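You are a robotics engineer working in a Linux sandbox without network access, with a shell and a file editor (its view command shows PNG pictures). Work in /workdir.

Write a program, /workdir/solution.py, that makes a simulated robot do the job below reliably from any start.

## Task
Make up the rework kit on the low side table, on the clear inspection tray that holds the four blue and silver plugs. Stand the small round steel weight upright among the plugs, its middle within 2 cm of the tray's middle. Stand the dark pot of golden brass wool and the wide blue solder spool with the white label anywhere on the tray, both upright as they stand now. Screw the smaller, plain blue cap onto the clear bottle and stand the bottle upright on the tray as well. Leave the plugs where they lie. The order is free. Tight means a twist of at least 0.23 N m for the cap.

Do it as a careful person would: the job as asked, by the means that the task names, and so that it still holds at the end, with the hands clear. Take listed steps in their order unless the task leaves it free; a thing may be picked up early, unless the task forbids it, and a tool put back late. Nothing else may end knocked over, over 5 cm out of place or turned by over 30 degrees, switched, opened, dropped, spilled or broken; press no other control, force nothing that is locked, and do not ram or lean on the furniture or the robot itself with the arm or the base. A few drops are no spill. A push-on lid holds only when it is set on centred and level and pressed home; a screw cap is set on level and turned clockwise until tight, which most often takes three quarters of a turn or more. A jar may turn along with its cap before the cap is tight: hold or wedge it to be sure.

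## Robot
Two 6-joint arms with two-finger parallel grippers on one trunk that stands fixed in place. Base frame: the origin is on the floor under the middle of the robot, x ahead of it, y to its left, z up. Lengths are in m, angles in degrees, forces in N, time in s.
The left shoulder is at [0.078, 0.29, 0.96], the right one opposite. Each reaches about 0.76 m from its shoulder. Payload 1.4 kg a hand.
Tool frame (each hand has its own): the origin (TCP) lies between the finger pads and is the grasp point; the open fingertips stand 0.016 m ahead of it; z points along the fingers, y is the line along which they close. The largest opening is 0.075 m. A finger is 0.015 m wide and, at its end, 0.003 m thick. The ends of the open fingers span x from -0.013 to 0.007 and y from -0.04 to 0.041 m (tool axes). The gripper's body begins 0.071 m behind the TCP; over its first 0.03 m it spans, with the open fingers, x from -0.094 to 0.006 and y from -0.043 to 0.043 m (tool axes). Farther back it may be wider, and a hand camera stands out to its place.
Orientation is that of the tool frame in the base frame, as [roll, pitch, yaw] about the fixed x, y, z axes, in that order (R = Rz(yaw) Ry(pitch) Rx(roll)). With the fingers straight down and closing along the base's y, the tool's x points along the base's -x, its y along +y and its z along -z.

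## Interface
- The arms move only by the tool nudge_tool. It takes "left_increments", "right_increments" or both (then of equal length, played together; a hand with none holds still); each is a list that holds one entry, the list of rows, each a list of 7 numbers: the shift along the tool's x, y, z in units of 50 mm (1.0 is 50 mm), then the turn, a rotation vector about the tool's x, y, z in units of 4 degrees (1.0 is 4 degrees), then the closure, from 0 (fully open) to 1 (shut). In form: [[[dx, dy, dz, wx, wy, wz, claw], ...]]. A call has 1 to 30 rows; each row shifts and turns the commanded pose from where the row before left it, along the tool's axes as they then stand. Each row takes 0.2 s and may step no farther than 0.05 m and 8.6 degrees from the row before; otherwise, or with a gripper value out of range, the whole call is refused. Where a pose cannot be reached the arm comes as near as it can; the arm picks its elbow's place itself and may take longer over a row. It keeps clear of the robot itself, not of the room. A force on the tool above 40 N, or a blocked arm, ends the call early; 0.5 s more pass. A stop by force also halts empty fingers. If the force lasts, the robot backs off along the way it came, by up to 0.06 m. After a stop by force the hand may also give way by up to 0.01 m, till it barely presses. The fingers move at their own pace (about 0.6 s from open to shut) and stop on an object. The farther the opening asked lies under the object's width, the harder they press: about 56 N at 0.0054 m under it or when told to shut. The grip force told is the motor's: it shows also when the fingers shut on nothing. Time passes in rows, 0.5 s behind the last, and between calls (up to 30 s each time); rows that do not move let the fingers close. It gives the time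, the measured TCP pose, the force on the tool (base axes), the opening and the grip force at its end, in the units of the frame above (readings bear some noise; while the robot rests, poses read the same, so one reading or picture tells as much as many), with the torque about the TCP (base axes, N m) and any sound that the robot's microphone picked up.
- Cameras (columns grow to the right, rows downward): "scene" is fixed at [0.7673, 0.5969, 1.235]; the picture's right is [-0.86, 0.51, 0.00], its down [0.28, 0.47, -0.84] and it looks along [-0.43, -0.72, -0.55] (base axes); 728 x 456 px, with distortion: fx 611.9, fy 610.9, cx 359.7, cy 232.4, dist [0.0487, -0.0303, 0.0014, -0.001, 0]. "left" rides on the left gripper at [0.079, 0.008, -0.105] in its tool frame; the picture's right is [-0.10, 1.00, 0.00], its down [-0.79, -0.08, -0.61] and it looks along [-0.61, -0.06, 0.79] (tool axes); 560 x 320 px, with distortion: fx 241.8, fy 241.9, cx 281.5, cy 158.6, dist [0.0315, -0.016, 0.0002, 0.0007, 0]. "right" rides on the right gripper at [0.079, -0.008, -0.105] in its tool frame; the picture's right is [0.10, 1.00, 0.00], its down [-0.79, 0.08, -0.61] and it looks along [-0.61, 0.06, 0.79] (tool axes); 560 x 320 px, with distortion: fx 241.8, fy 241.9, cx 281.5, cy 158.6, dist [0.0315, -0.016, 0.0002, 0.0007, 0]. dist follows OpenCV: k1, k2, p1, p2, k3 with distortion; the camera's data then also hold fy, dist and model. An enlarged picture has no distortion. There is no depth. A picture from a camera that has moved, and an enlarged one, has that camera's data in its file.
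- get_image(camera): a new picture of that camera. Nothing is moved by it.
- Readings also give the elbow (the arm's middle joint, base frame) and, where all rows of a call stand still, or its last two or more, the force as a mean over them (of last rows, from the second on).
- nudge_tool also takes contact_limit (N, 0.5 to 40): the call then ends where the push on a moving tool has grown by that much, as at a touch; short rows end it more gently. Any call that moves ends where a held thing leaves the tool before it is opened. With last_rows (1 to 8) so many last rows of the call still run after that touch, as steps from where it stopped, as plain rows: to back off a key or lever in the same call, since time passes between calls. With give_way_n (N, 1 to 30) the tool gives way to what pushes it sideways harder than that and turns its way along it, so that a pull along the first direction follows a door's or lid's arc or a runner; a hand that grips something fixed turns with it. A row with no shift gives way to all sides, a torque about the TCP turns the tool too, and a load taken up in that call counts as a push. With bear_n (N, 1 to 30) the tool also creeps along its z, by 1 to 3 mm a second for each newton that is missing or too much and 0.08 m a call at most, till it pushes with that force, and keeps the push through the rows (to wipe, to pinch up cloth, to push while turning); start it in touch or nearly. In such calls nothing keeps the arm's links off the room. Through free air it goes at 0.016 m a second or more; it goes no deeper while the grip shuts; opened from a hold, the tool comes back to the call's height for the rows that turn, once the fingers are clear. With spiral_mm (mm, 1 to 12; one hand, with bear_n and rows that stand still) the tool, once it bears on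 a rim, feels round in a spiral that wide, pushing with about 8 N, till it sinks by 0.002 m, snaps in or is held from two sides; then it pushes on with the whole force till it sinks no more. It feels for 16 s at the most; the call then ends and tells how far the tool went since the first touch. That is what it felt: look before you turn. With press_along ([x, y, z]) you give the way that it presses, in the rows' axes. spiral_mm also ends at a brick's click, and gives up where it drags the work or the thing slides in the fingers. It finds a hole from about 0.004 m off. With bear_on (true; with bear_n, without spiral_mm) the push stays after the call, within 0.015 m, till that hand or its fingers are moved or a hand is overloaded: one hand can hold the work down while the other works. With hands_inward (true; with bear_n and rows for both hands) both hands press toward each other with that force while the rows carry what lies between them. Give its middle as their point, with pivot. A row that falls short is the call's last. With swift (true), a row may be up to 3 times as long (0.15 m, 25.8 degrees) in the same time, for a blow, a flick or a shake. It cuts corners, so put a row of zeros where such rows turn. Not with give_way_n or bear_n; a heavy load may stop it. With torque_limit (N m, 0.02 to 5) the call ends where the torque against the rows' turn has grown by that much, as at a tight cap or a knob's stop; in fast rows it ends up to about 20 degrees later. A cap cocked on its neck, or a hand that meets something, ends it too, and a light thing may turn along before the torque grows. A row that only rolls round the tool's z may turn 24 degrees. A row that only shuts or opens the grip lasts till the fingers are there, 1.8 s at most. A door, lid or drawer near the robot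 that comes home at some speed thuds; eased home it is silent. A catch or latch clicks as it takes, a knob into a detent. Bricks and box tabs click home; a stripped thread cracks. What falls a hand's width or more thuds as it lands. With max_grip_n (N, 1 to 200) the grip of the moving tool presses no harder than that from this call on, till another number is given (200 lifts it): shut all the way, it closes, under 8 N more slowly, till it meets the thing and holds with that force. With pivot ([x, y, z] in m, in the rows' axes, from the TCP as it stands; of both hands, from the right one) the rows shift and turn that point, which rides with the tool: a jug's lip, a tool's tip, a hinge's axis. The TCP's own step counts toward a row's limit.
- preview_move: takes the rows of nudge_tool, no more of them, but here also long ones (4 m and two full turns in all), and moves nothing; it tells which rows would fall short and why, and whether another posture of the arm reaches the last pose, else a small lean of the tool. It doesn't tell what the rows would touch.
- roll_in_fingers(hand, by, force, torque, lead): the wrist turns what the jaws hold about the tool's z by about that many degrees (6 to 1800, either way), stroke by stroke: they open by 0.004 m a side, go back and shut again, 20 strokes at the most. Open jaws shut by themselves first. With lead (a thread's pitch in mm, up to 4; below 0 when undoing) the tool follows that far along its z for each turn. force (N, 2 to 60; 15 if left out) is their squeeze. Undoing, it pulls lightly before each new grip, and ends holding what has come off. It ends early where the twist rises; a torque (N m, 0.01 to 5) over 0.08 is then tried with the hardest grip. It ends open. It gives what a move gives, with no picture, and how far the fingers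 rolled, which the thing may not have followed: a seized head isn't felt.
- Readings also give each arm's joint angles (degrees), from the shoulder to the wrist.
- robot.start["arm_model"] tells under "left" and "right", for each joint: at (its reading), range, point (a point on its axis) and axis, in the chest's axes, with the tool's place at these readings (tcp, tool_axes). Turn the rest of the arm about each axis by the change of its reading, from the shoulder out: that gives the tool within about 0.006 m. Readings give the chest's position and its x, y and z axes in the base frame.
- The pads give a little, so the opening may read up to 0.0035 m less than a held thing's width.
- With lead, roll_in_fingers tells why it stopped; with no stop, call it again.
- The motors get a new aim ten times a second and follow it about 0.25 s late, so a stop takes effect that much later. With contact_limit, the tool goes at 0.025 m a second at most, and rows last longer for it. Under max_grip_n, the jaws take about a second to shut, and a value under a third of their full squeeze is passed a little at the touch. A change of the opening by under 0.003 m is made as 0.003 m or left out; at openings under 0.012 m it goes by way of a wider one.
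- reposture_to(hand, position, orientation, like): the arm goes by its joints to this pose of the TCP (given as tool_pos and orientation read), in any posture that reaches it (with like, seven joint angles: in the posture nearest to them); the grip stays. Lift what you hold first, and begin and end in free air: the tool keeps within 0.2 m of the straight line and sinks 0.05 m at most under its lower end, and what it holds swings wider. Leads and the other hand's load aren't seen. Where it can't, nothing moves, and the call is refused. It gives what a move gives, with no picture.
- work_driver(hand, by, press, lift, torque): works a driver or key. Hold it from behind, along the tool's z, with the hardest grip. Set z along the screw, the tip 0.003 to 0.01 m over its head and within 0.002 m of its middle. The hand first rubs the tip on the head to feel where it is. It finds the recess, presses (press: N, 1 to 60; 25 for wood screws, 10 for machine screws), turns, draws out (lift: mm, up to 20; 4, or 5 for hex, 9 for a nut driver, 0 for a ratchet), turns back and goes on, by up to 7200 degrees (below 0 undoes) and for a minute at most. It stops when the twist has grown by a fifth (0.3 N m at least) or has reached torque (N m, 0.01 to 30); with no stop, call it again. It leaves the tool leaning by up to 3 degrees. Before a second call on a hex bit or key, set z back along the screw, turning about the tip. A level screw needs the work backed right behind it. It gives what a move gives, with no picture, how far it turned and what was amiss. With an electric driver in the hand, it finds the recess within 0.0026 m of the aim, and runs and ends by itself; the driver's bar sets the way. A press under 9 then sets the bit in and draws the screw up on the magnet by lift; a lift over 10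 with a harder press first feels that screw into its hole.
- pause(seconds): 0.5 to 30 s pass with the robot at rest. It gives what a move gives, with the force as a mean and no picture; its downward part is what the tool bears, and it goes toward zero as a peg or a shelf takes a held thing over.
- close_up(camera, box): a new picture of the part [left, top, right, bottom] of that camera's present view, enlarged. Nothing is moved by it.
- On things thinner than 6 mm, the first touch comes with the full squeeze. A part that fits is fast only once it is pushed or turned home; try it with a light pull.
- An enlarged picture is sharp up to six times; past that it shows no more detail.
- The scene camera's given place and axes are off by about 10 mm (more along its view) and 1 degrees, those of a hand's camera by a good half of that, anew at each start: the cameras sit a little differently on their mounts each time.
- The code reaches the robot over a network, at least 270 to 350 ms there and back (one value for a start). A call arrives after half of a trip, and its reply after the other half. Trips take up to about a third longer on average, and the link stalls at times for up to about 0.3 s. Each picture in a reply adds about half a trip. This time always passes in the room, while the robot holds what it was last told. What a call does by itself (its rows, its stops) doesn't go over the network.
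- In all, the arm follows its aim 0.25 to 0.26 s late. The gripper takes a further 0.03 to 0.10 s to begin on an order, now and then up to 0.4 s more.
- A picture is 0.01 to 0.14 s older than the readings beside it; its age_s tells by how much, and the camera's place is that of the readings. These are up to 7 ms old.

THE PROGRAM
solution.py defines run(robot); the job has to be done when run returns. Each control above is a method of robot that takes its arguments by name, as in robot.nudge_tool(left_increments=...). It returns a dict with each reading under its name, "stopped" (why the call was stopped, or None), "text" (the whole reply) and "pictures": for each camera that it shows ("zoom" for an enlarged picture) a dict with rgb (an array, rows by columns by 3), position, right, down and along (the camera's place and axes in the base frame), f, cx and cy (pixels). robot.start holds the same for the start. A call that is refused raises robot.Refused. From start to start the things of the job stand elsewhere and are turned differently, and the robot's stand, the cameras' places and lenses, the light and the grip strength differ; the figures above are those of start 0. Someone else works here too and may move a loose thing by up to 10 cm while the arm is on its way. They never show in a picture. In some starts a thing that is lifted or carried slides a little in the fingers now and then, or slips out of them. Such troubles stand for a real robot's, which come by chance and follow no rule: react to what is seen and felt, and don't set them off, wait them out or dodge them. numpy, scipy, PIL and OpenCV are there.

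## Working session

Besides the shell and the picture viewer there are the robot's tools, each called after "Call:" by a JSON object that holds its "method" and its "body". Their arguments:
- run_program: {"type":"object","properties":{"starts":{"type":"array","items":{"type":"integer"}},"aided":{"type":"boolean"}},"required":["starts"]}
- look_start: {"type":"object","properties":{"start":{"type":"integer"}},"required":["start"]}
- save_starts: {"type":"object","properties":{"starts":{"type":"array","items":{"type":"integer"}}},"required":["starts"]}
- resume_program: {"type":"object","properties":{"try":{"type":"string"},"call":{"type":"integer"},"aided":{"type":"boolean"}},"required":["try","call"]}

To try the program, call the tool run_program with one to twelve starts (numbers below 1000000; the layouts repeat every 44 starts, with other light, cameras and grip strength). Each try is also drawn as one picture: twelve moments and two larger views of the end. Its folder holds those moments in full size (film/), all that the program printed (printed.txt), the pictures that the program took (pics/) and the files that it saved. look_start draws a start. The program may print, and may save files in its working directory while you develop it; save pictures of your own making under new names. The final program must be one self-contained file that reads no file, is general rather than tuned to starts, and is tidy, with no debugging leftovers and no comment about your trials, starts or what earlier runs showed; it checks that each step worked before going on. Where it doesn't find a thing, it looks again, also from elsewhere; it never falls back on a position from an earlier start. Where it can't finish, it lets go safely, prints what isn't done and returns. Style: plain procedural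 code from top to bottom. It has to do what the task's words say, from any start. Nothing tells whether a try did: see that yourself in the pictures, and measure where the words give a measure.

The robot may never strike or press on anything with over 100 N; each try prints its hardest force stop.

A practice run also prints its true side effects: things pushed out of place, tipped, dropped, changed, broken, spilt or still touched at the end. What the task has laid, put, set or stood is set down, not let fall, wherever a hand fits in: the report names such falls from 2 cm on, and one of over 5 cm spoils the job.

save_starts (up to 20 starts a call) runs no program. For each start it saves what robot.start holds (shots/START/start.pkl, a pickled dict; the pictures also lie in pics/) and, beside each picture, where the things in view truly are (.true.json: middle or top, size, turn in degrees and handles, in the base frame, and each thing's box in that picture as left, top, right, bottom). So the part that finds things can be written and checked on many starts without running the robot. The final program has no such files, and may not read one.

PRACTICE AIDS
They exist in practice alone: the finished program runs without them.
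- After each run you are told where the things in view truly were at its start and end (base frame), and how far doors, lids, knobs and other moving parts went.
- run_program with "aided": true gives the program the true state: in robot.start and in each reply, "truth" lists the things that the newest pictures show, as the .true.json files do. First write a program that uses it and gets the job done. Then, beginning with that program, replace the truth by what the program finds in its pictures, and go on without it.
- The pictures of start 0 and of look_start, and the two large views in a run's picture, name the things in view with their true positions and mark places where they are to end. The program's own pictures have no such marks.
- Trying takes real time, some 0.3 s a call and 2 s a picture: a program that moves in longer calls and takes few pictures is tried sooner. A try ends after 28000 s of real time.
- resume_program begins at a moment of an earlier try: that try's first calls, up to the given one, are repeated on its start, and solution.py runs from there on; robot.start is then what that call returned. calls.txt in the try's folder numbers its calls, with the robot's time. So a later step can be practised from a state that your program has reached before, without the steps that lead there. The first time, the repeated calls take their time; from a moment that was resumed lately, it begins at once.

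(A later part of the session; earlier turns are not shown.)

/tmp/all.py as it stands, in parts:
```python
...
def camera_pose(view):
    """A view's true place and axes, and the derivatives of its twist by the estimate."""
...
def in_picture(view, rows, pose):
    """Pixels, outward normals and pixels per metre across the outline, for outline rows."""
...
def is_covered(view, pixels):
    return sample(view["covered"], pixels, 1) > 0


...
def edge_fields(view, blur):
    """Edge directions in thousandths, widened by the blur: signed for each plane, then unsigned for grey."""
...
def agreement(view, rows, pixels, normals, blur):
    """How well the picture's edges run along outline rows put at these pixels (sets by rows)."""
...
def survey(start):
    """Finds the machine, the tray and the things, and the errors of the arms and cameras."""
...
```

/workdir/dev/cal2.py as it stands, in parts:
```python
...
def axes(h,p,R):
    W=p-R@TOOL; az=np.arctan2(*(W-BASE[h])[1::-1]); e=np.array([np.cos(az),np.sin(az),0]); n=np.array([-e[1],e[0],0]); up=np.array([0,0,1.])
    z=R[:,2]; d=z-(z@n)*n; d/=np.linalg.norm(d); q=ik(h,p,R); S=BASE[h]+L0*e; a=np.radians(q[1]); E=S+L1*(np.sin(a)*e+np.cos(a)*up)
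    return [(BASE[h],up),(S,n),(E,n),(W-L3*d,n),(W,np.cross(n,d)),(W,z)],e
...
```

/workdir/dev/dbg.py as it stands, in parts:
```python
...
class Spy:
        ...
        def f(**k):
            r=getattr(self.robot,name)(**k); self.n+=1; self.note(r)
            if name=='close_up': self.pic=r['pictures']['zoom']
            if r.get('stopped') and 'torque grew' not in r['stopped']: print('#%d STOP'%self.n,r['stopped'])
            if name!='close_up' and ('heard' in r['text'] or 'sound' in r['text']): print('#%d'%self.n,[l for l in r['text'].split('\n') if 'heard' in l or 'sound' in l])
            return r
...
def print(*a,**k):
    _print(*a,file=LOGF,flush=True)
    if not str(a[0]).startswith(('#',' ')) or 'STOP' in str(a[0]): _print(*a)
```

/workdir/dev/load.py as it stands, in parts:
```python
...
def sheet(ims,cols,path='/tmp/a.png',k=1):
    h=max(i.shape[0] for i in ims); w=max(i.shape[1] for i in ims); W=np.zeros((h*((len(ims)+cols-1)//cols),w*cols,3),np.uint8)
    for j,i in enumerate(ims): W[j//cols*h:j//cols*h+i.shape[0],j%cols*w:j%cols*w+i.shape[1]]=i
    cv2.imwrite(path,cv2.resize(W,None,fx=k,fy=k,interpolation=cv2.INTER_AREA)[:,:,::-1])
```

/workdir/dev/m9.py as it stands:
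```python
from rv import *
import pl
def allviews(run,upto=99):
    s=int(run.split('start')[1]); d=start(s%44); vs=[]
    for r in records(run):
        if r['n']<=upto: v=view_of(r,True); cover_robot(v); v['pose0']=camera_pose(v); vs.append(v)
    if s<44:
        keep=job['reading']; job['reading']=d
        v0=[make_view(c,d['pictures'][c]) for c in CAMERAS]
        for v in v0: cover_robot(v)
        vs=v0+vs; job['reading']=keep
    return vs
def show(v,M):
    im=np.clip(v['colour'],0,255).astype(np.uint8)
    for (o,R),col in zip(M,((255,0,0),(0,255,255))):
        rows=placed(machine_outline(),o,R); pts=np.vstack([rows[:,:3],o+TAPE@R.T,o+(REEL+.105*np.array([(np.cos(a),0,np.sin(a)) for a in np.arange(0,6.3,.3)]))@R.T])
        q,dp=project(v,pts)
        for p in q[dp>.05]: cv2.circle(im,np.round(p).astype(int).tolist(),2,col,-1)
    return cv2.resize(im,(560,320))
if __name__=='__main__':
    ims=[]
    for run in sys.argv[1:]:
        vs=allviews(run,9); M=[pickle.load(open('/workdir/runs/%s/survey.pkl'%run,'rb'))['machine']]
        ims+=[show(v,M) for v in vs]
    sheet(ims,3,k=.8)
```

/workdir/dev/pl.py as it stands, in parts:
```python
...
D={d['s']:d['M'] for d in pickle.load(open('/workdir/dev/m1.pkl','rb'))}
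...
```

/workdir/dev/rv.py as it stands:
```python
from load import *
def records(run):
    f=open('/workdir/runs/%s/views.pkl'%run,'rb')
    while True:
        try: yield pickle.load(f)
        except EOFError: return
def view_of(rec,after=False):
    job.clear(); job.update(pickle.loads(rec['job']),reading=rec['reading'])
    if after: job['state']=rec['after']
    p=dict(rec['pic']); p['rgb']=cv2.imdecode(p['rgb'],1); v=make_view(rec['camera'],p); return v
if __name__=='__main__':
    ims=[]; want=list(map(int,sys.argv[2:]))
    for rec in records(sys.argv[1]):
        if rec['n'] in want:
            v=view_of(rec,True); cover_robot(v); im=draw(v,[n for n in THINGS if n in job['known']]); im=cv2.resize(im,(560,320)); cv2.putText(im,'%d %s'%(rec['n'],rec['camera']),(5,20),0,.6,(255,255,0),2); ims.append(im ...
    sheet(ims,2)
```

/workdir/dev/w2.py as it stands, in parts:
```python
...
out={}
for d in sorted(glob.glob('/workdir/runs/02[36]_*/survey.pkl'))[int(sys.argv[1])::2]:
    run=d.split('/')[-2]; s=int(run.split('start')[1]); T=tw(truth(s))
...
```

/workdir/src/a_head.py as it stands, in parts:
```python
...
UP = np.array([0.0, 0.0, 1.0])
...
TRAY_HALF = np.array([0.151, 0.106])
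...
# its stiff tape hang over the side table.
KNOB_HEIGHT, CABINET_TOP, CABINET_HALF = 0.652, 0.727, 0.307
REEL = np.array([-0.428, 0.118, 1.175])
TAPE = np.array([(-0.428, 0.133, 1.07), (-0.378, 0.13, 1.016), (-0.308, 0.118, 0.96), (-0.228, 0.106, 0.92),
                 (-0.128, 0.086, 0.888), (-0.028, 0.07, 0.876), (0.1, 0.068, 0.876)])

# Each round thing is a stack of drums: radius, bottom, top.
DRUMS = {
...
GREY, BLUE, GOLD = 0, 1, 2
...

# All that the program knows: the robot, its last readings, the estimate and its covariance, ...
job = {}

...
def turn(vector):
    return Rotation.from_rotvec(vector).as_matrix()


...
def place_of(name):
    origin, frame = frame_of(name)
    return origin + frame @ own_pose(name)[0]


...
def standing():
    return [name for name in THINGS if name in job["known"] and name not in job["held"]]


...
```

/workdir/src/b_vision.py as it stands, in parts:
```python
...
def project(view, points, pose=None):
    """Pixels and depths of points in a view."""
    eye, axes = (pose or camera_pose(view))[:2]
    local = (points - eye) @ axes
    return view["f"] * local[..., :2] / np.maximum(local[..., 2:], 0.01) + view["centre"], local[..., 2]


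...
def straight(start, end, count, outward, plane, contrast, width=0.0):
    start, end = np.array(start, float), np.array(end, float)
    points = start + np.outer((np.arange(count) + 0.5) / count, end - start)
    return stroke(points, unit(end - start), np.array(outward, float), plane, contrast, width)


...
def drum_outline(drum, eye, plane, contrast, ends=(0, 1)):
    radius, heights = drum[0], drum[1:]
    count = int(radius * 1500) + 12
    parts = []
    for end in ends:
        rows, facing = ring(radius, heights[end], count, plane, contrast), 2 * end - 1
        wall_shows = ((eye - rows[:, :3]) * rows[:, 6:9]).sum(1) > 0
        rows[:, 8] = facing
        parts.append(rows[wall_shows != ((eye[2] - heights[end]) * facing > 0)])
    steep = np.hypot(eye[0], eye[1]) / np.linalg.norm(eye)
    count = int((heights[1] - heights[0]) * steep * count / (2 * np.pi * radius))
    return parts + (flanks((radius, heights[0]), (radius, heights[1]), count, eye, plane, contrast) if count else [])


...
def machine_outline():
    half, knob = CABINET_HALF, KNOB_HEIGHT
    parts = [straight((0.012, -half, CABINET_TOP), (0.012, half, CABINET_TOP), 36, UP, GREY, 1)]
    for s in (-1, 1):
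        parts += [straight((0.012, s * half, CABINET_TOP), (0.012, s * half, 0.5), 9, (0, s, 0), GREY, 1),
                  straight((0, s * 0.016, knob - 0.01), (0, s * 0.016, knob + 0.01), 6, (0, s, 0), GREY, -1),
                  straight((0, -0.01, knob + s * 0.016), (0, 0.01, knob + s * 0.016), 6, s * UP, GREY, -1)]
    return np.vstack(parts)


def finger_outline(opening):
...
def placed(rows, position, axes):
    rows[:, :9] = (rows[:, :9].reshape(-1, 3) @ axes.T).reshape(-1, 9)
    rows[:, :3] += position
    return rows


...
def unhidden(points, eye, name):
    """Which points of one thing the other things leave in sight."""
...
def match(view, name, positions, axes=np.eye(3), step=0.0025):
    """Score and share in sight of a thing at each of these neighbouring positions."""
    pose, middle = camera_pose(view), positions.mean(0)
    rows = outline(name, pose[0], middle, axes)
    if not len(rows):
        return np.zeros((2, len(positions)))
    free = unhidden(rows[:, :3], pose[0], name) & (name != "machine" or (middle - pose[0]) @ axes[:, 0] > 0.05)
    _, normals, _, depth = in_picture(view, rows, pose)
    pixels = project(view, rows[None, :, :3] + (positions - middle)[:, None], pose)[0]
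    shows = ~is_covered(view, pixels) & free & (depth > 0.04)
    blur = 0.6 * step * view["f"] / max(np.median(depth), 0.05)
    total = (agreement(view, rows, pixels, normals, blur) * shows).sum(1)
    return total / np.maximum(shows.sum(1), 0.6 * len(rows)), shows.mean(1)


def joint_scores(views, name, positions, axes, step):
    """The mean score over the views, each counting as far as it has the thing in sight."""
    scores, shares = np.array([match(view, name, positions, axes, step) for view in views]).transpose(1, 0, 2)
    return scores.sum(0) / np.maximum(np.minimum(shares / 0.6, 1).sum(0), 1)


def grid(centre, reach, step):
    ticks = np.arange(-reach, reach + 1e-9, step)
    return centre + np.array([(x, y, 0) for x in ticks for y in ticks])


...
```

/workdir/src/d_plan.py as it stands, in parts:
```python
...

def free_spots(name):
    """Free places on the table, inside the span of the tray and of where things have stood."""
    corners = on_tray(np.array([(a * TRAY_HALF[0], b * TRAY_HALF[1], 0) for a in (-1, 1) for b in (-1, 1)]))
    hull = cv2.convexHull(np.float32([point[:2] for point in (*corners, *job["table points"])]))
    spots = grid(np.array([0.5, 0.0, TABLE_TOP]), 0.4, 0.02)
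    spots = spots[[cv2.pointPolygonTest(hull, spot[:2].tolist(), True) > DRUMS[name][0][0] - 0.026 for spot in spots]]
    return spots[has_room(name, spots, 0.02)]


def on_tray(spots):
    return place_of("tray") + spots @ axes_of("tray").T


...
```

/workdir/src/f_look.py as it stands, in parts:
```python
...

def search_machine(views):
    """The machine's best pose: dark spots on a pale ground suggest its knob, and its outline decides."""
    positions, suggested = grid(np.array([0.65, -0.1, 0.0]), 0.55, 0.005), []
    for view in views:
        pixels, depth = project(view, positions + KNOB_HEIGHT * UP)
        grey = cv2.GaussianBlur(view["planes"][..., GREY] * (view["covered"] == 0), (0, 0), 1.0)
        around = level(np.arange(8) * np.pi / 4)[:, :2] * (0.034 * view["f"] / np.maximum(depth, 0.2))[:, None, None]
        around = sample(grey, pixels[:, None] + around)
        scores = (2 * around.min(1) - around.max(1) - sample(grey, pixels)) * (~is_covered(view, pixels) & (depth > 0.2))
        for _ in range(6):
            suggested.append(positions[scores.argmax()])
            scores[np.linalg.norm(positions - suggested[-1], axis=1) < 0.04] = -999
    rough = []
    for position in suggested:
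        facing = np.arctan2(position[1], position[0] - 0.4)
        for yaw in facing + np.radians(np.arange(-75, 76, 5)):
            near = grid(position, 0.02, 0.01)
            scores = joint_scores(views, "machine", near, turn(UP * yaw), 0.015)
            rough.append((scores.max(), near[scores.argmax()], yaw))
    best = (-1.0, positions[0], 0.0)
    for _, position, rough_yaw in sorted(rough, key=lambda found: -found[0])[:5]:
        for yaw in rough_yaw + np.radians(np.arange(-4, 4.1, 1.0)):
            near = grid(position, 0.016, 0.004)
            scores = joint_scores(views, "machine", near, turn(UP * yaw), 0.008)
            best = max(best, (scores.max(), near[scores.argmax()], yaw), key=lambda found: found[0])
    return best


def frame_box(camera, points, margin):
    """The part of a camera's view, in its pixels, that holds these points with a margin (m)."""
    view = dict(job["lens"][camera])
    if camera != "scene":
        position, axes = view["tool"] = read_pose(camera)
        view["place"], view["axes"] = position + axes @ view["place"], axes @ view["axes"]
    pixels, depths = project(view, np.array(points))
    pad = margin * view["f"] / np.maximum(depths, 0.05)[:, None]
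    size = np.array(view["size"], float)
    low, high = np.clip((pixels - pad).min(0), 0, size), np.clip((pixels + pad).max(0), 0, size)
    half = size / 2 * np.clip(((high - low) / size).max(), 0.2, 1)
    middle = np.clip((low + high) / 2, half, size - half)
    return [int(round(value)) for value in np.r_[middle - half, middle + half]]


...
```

```bash
cd /workdir && python - <<'E'
p='src/b_vision.py'; s=open(p).read()
s=s.replace('''        parts.append(rows[wall_shows != ((eye[2] - heights[end]) * facing > 0)])''','''        parts.append(rows[wall_shows != (end == 1 and eye[2] > heights[1])])''')
s=s.replace('''                  straight((0, -0.01, knob + s * 0.016), (0, 0.01, knob + s * 0.016), 6, s * UP, GREY, -1)]
''','''                  straight((0, -0.01, knob + s * 0.016), (0, 0.01, knob + s * 0.016), 6, s * UP, GREY, -1)]
        parts += [straight(a + [0, s * TAPE_HALF, 0], b + [0, s * TAPE_HALF, 0], 4, (0, s, 0), GREY, 1)
                  for a, b in zip(TAPE[:-2], TAPE[1:-1])]
''')
s=s.replace('''    free = unhidden(rows[:, :3], pose[0], name) & (name != "machine" or (middle - pose[0]) @ axes[:, 0] > 0.05)
''','''    free = unhidden(rows[:, :3], pose[0], name)
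    if name == "machine" and (middle - pose[0]) @ axes[:, 0] < 0.05:
        free &= rows[:, 2] > CABINET_TOP + 0.01
''')
old=s[s.index('def joint_scores'):s.index('def grid(')]
s=s.replace(old,'''def evidence(views, name, positions, axes, step):
    """By how much the views' scores pass what chance gives, each counting as far as it has the thing in sight."""
    scores, shares = np.array([match(view, name, positions, axes, step) for view in views]).transpose(1, 0, 2)
    return (scores - CHANCE[name] * np.minimum(shares / 0.6, 1)).sum(0)


''')
s=s.replace('joint_scores(','evidence(')
open(p,'w').write(s)
p='src/a_head.py'; s=open(p).read()
s=s.replace('''KNOB_HEIGHT, CABINET_TOP, CABINET_HALF = 0.652, 0.727, 0.307''','''KNOB_HEIGHT, CABINET_TOP, CABINET_HALF, TAPE_HALF = 0.652, 0.727, 0.307, 0.012''')
s=s.replace('''
# All that the program knows''','''# An outline's score in one picture that chance alone may give, and the evidence that makes a find.
CHANCE = {"cap": 0.5, "spool": 0.48, "pot": 0.55, "weight": 0.26, "bottle": 0.26, "capped bottle": 0.42,
          "tray": 0.3, "machine": 0.25}
FOUND = 0.35

# All that the program knows''')
open(p,'w').write(s)
E
cd dev; cat > m11.py <<'E'
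from m9 import *
ims=[]
for run,ks in (('023_start16',(0,5)),('026_start33',(0,4)),('026_start21',(0,6)),('023_start24',(0,4))):
    vs=allviews(run,9); s=int(run.split('start')[1]); o,R=pickle.load(open('/workdir/runs/%s/survey.pkl'%run,'rb'))['machine']
    for k in ks:
        v=vs[k]; im=np.clip(v['colour'],0,255).astype(np.uint8); im=cv2.resize(im,None,fx=2,fy=2,interpolation=cv2.INTER_CUBIC)
        q,dp=project(v,placed(machine_outline(),o,R)[:,:3])
        for p in q[dp>.05]: cv2.circle(im,np.round(p*2+.5).astype(int).tolist(),2,(255,0,0),-1)
        ims.append(cv2.resize(im,(700,400),interpolation=cv2.INTER_AREA))
sheet(ims,2)
E
OMP_NUM_THREADS=1 python m11.py
```

```text
(no output)
```

View /tmp/a.png

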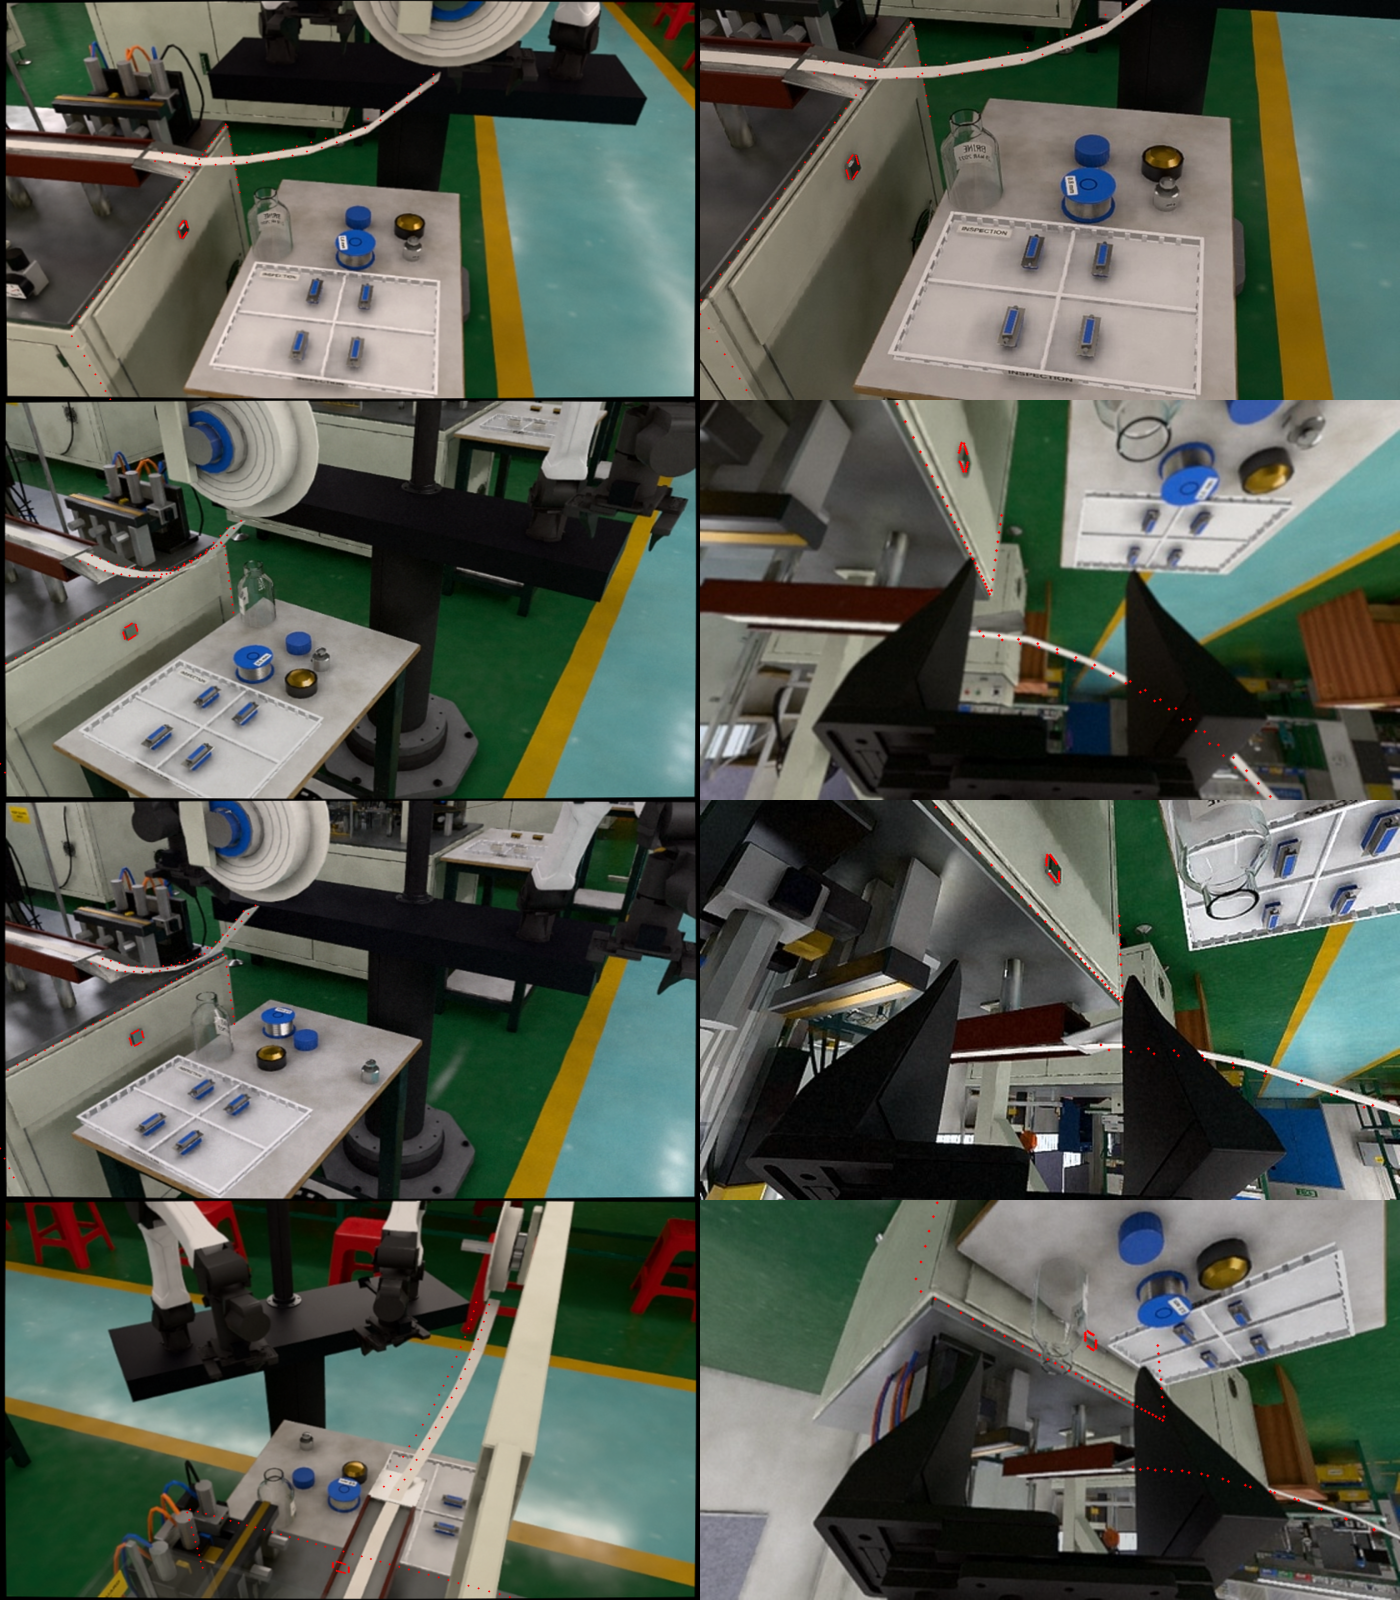

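```bash
cd /workdir/dev && export OMP_NUM_THREADS=1 OPENBLAS_NUM_THREADS=1 && cat > m12.py <<'E'
from m9 import *
import glob,pl
V=[]
for d in sorted(glob.glob('/workdir/runs/02[36]_*/survey.pkl')):
    run=d.split('/')[-2]; s=int(run.split('start')[1])
    if s in(9,24): continue
    vs=allviews(run,9); o,R=pickle.load(open(d,'rb'))['machine']
    for v in vs:
        pose=camera_pose(v); q,dp=project(v,o+TAPE@R.T,pose)
        if ((~is_covered(v,q))&(dp>.1)).sum()>=2:
            edge_fields(v,2); V.append((dict(f=v['f'],centre=v['centre'],covered=v['covered'],fields=v['fields']),pose,o,R))
print(len(V))
def score(T,h):
    rows0=np.vstack([straight(a+[0,s*h,0],b+[0,s*h,0],6,(0,s,0),GREY,1) for s in(-1,1) for a,b in zip(T,T[1:])]); tot=0
    for v,pose,o,R in V:
        rows=placed(rows0.copy(),o,R); q,n,_,dp=in_picture(v,rows,pose)
        tot+=(agreement(v,rows,q[None],n,2)[0]*(~is_covered(v,q)&(dp>.1))).sum()
    return tot
T=TAPE.copy(); h=.012; best=score(T,h); print(best)
for step in(.004,.004,.002,.002,.001):
    for i in range(len(T)):
        for k in(0,1,2):
            for sg in(-1,1):
                U=T.copy(); U[i,k]+=sg*step
                if k==0 and i in(0,6): continue
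                c=score(U,h)
                if c>best: best,T=c,U; break
    for sg in(-1,1):
        c=score(T,h+sg*step/2)
        if c>best: best,h=c,h+sg*step/2; break
    print(best,h,(T*1e3).round().astype(int).tolist())
E
python m12.py
```

```text
61
708.1601
1258.8767 0.012 [[-428, 129, 1066], [-378, 126, 1012], [-312, 114, 956], [-232, 102, 920], [-132, 82, 884], [-32, 66, 872], [100, 64, 872]]
1374.4219 0.012 [[-428, 129, 1066], [-374, 126, 1008], [-312, 114, 956], [-232, 98, 920], [-132, 78, 884], [-36, 62, 876], [100, 60, 872]]
1416.12 0.012 [[-428, 127, 1066], [-374, 128, 1008], [-312, 116, 956], [-230, 100, 920], [-130, 80, 882], [-38, 62, 876], [100, 58, 874]]
1432.2203 0.012 [[-428, 127, 1068], [-374, 126, 1008], [-312, 116, 956], [-232, 100, 920], [-128, 80, 882], [-40, 62, 876], [100, 56, 874]]
1447.1144 0.012 [[-428, 127, 1067], [-374, 126, 1008], [-312, 117, 956], [-232, 99, 920], [-127, 80, 882], [-41, 63, 876], [100, 55, 874]]
```

```bash
cd /workdir && python - <<'E'
p='src/a_head.py'; s=open(p).read()
old=s[s.index('TAPE = np.array'):s.index('# Each round thing')]
s=s.replace(old,'''TAPE = np.array([(-0.428, 0.127, 1.067), (-0.374, 0.126, 1.008), (-0.312, 0.117, 0.956), (-0.232, 0.099, 0.92),
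                 (-0.127, 0.08, 0.882), (-0.041, 0.063, 0.876), (0.1, 0.055, 0.874)])

''')
open(p,'w').write(s)
p='src/f_look.py'; s=open(p).read()
old=s[s.index('def search_machine'):s.index('def frame_box')]
s=s.replace(old,'''def search_machine(views):
    """The best evidence, position and yaw of the machine. It faces the table, and stands clear of the robot."""
    tray, rough = place_of("tray") * [1, 1, 0], []
    for yaw in np.radians(np.arange(0, 360, 6)):
        axes = turn(UP * yaw)
        front = max((point - tray) @ axes[:, 0] for point in table_points()) + 0.01
        for middle in tray + (grid(np.zeros(3), 0.24, 0.12)[:15] + [front + 0.3, 0, 0]) @ axes.T:
            robot = -middle @ axes
            if robot[0] < -0.1 or abs(robot[1]) > CABINET_HALF + 0.1:
                near = middle + grid(np.zeros(3), 0.0525, 0.015) @ axes.T
                scores = evidence(views, "machine", near, axes, 0.02)
                rough.append((scores.max(), near[scores.argmax()], yaw))
    best = (-np.inf, tray, 0.0)
    for _, position, rough_yaw in sorted(rough, key=lambda found: -found[0])[:8]:
        for yaw in rough_yaw + np.radians(np.arange(-4, 4.1, 1.0)):
            near = grid(position, 0.027, 0.003)
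            scores = evidence(views, "machine", near, turn(UP * yaw), 0.007)
            best = max(best, (scores.max(), near[scores.argmax()], yaw), key=lambda found: found[0])
    return best


''')
s=s.replace('joint_scores(','evidence(')
open(p,'w').write(s)
p='src/d_plan.py'; s=open(p).read()
s=s.replace('''def free_spots(name):
    """Free places on the table, inside the span of the tray and of where things have stood."""
    corners = on_tray(np.array([(a * TRAY_HALF[0], b * TRAY_HALF[1], 0) for a in (-1, 1) for b in (-1, 1)]))
    hull = cv2.convexHull(np.float32([point[:2] for point in (*corners, *job["table points"])]))
''','''def table_points():
    """Points known to be over the table: the tray's corners, and where things have stood."""
    corners = np.array([(a * TRAY_HALF[0], b * TRAY_HALF[1], 0) for a in (-1, 1) for b in (-1, 1)])
    return [*(on_tray(corners) if "tray" in job["known"] else []), *job["table points"]]


def free_spots(name):
    """Free places for a thing, inside the span of the points known to be over the table."""
    hull = cv2.convexHull(np.float32(table_points())[:, :2].copy())
''')
open(p,'w').write(s)
E
cd dev; cat > m13.py <<'E'
from m9 import *
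import glob,pl
for d in sorted(glob.glob('/workdir/runs/02[36]_*/survey.pkl'))[int(sys.argv[1])::2]:
    run=d.split('/')[-2]; s=int(run.split('start')[1])
    vs=allviews(run,4); job['table points']=[place_of(n) for n in standing()]; t=time.process_time(); o,R=pickle.load(open(d,'rb'))['machine']
    r=search_machine(vs); f=lambda o,R:((o+R@REEL)[:2]*1e3).round()
    print(s,len(vs),'%.2f'%r[0],f(r[1],turn(UP*r[2])),'%.0f'%((np.degrees(r[2])+180)%360-180),'was',f(o,R),'true',pl.D[s] and pl.D[s][0][:2]*1e3,'%.0fs'%(time.process_time()-t),flush=True)
E
export OMP_NUM_THREADS=1 OPENBLAS_NUM_THREADS=1; python m13.py 0 > /tmp/o0 & python m13.py 1; wait; cat /tmp/o0
```

```text
19 5 1.51 [627.  84.] -89 was [635.  83.] true None 5s
3 5 1.36 [417. 330.] 0 was [411. 330.] true [420. 335.] 5s
32 5 1.26 [676.  22.] -89 was [674.  21.] true None 5s
14 5 1.76 [740.  79.] -91 was [745.  74.] true None 5s
2 5 1.91 [738.  77.] -90 was [736.  79.] true None 5s
25 5 1.87 [784. 129.] -90 was [783. 131.] true None 5s
29 5 1.64 [740.  68.] -91 was [743.  66.] true None 5s
33 5 1.45 [637.  76.] -90 was [634.  78.] true None 5s
43 5 1.42 [776. 128.] -90 was [779. 128.] true None 5s
16 5 1.97 [587.  32.] -90 was [587.  32.] true [585.  30.] 5sTraceback (most recent call last):
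  File "/workdir/dev/m13.py", line 6, in <module>
    r=search_machine(vs); f=lambda o,R:((o+R@REEL)[:2]*1e3).round()
  File "/tmp/all.py", line 1239, in search_machine
    tray, rough = place_of("tray") * [1, 1, 0], []
                  ~~~~~~~~^^^^^^^^
  File "/tmp/all.py", line 201, in place_of
    return origin + frame @ own_pose(name)[0]
                            ~~~~~~~~^^^^^^
  File "/tmp/all.py", line 196, in own_pose
    return state[:3].copy(), turn(state[3:]) @ job["axes"][name]
                                               ~~~~~~~~~~~^^^^^^
KeyError: 'tray'
```

```bash
cd /workdir && sed -i 's/tray, rough = place_of("tray") \* \[1, 1, 0\], \[\]/centre, rough = table_middle() * [1, 1, 0], []/; s/front = max((point - tray) @ axes\[:, 0\] for point in table_points()) + 0.01/front = max([(point - centre) @ axes[:, 0] for point in table_points()], default=0) + 0.01/; s/for middle in tray + (grid(np.zeros(3), 0.24, 0.12)\[:15\] + \[front + 0.3, 0, 0\]) @ axes.T:/for middle in centre + (grid(np.zeros(3), 0.3, 0.12)[:18] + [front + 0.36, 0, 0]) @ axes.T:/; s/best = (-np.inf, tray, 0.0)/best = (-np.inf, centre, 0.0)/' src/f_look.py; cd dev; export OMP_NUM_THREADS=1 OPENBLAS_NUM_THREADS=1; sed -i 's/print(s,len(vs),/print(s,len(vs),"tray" in job["known"],/' m13.py; python m13.py 0 > /tmp/o0 & python m13.py 1; wait; cat /tmp/o0
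```

```text
19 5 True 1.51 [628.  84.] -89 was [635.  83.] true None 6s
3 5 True 1.36 [417. 329.] 0 was [411. 330.] true [420. 335.] 6s
32 5 True 1.26 [676.  22.] -89 was [674.  21.] true None 5s
14 5 True 1.78 [741.  79.] -91 was [745.  74.] true None 6s
2 5 True 1.92 [738.  77.] -90 was [736.  79.] true None 6s
25 5 True 1.87 [786. 129.] -90 was [783. 131.] true None 6s
29 5 True 1.65 [740.  68.] -91 was [743.  66.] true None 6s
33 5 True 1.44 [637.  76.] -90 was [634.  78.] true None 6s
43 5 True 1.43 [776. 128.] -90 was [779. 128.] true None 6s
16 5 True 1.97 [585.  32.] -90 was [587.  32.] true [585.  30.] 6s
24 5 False 0.88 [477. 223.] -46 was [462. 209.] true [463. 223.] 6s
30 5 True 0.89 [681.  87.] -90 was [674.  89.] true None 5s
6 5 True 1.44 [458.  11.] -45 was [461.  13.] true [463.  11.] 6s
17 5 True 1.53 [676. 229.] -90 was [690. 225.] true None 6s
21 5 True 1.20 [633.  72.] -90 was [629.  73.] true None 6s
27 5 True 1.81 [798. 133.] -90 was [798. 134.] true None 6s
31 5 True 1.56 [730.  86.] -89 was [732.  85.] true None 6s
4 5 True 1.69 [731. 190.] -89 was [735. 190.] true None 6s
9 5 True 1.04 [591.  34.] -90 was [639. 334.] true None 6s
```

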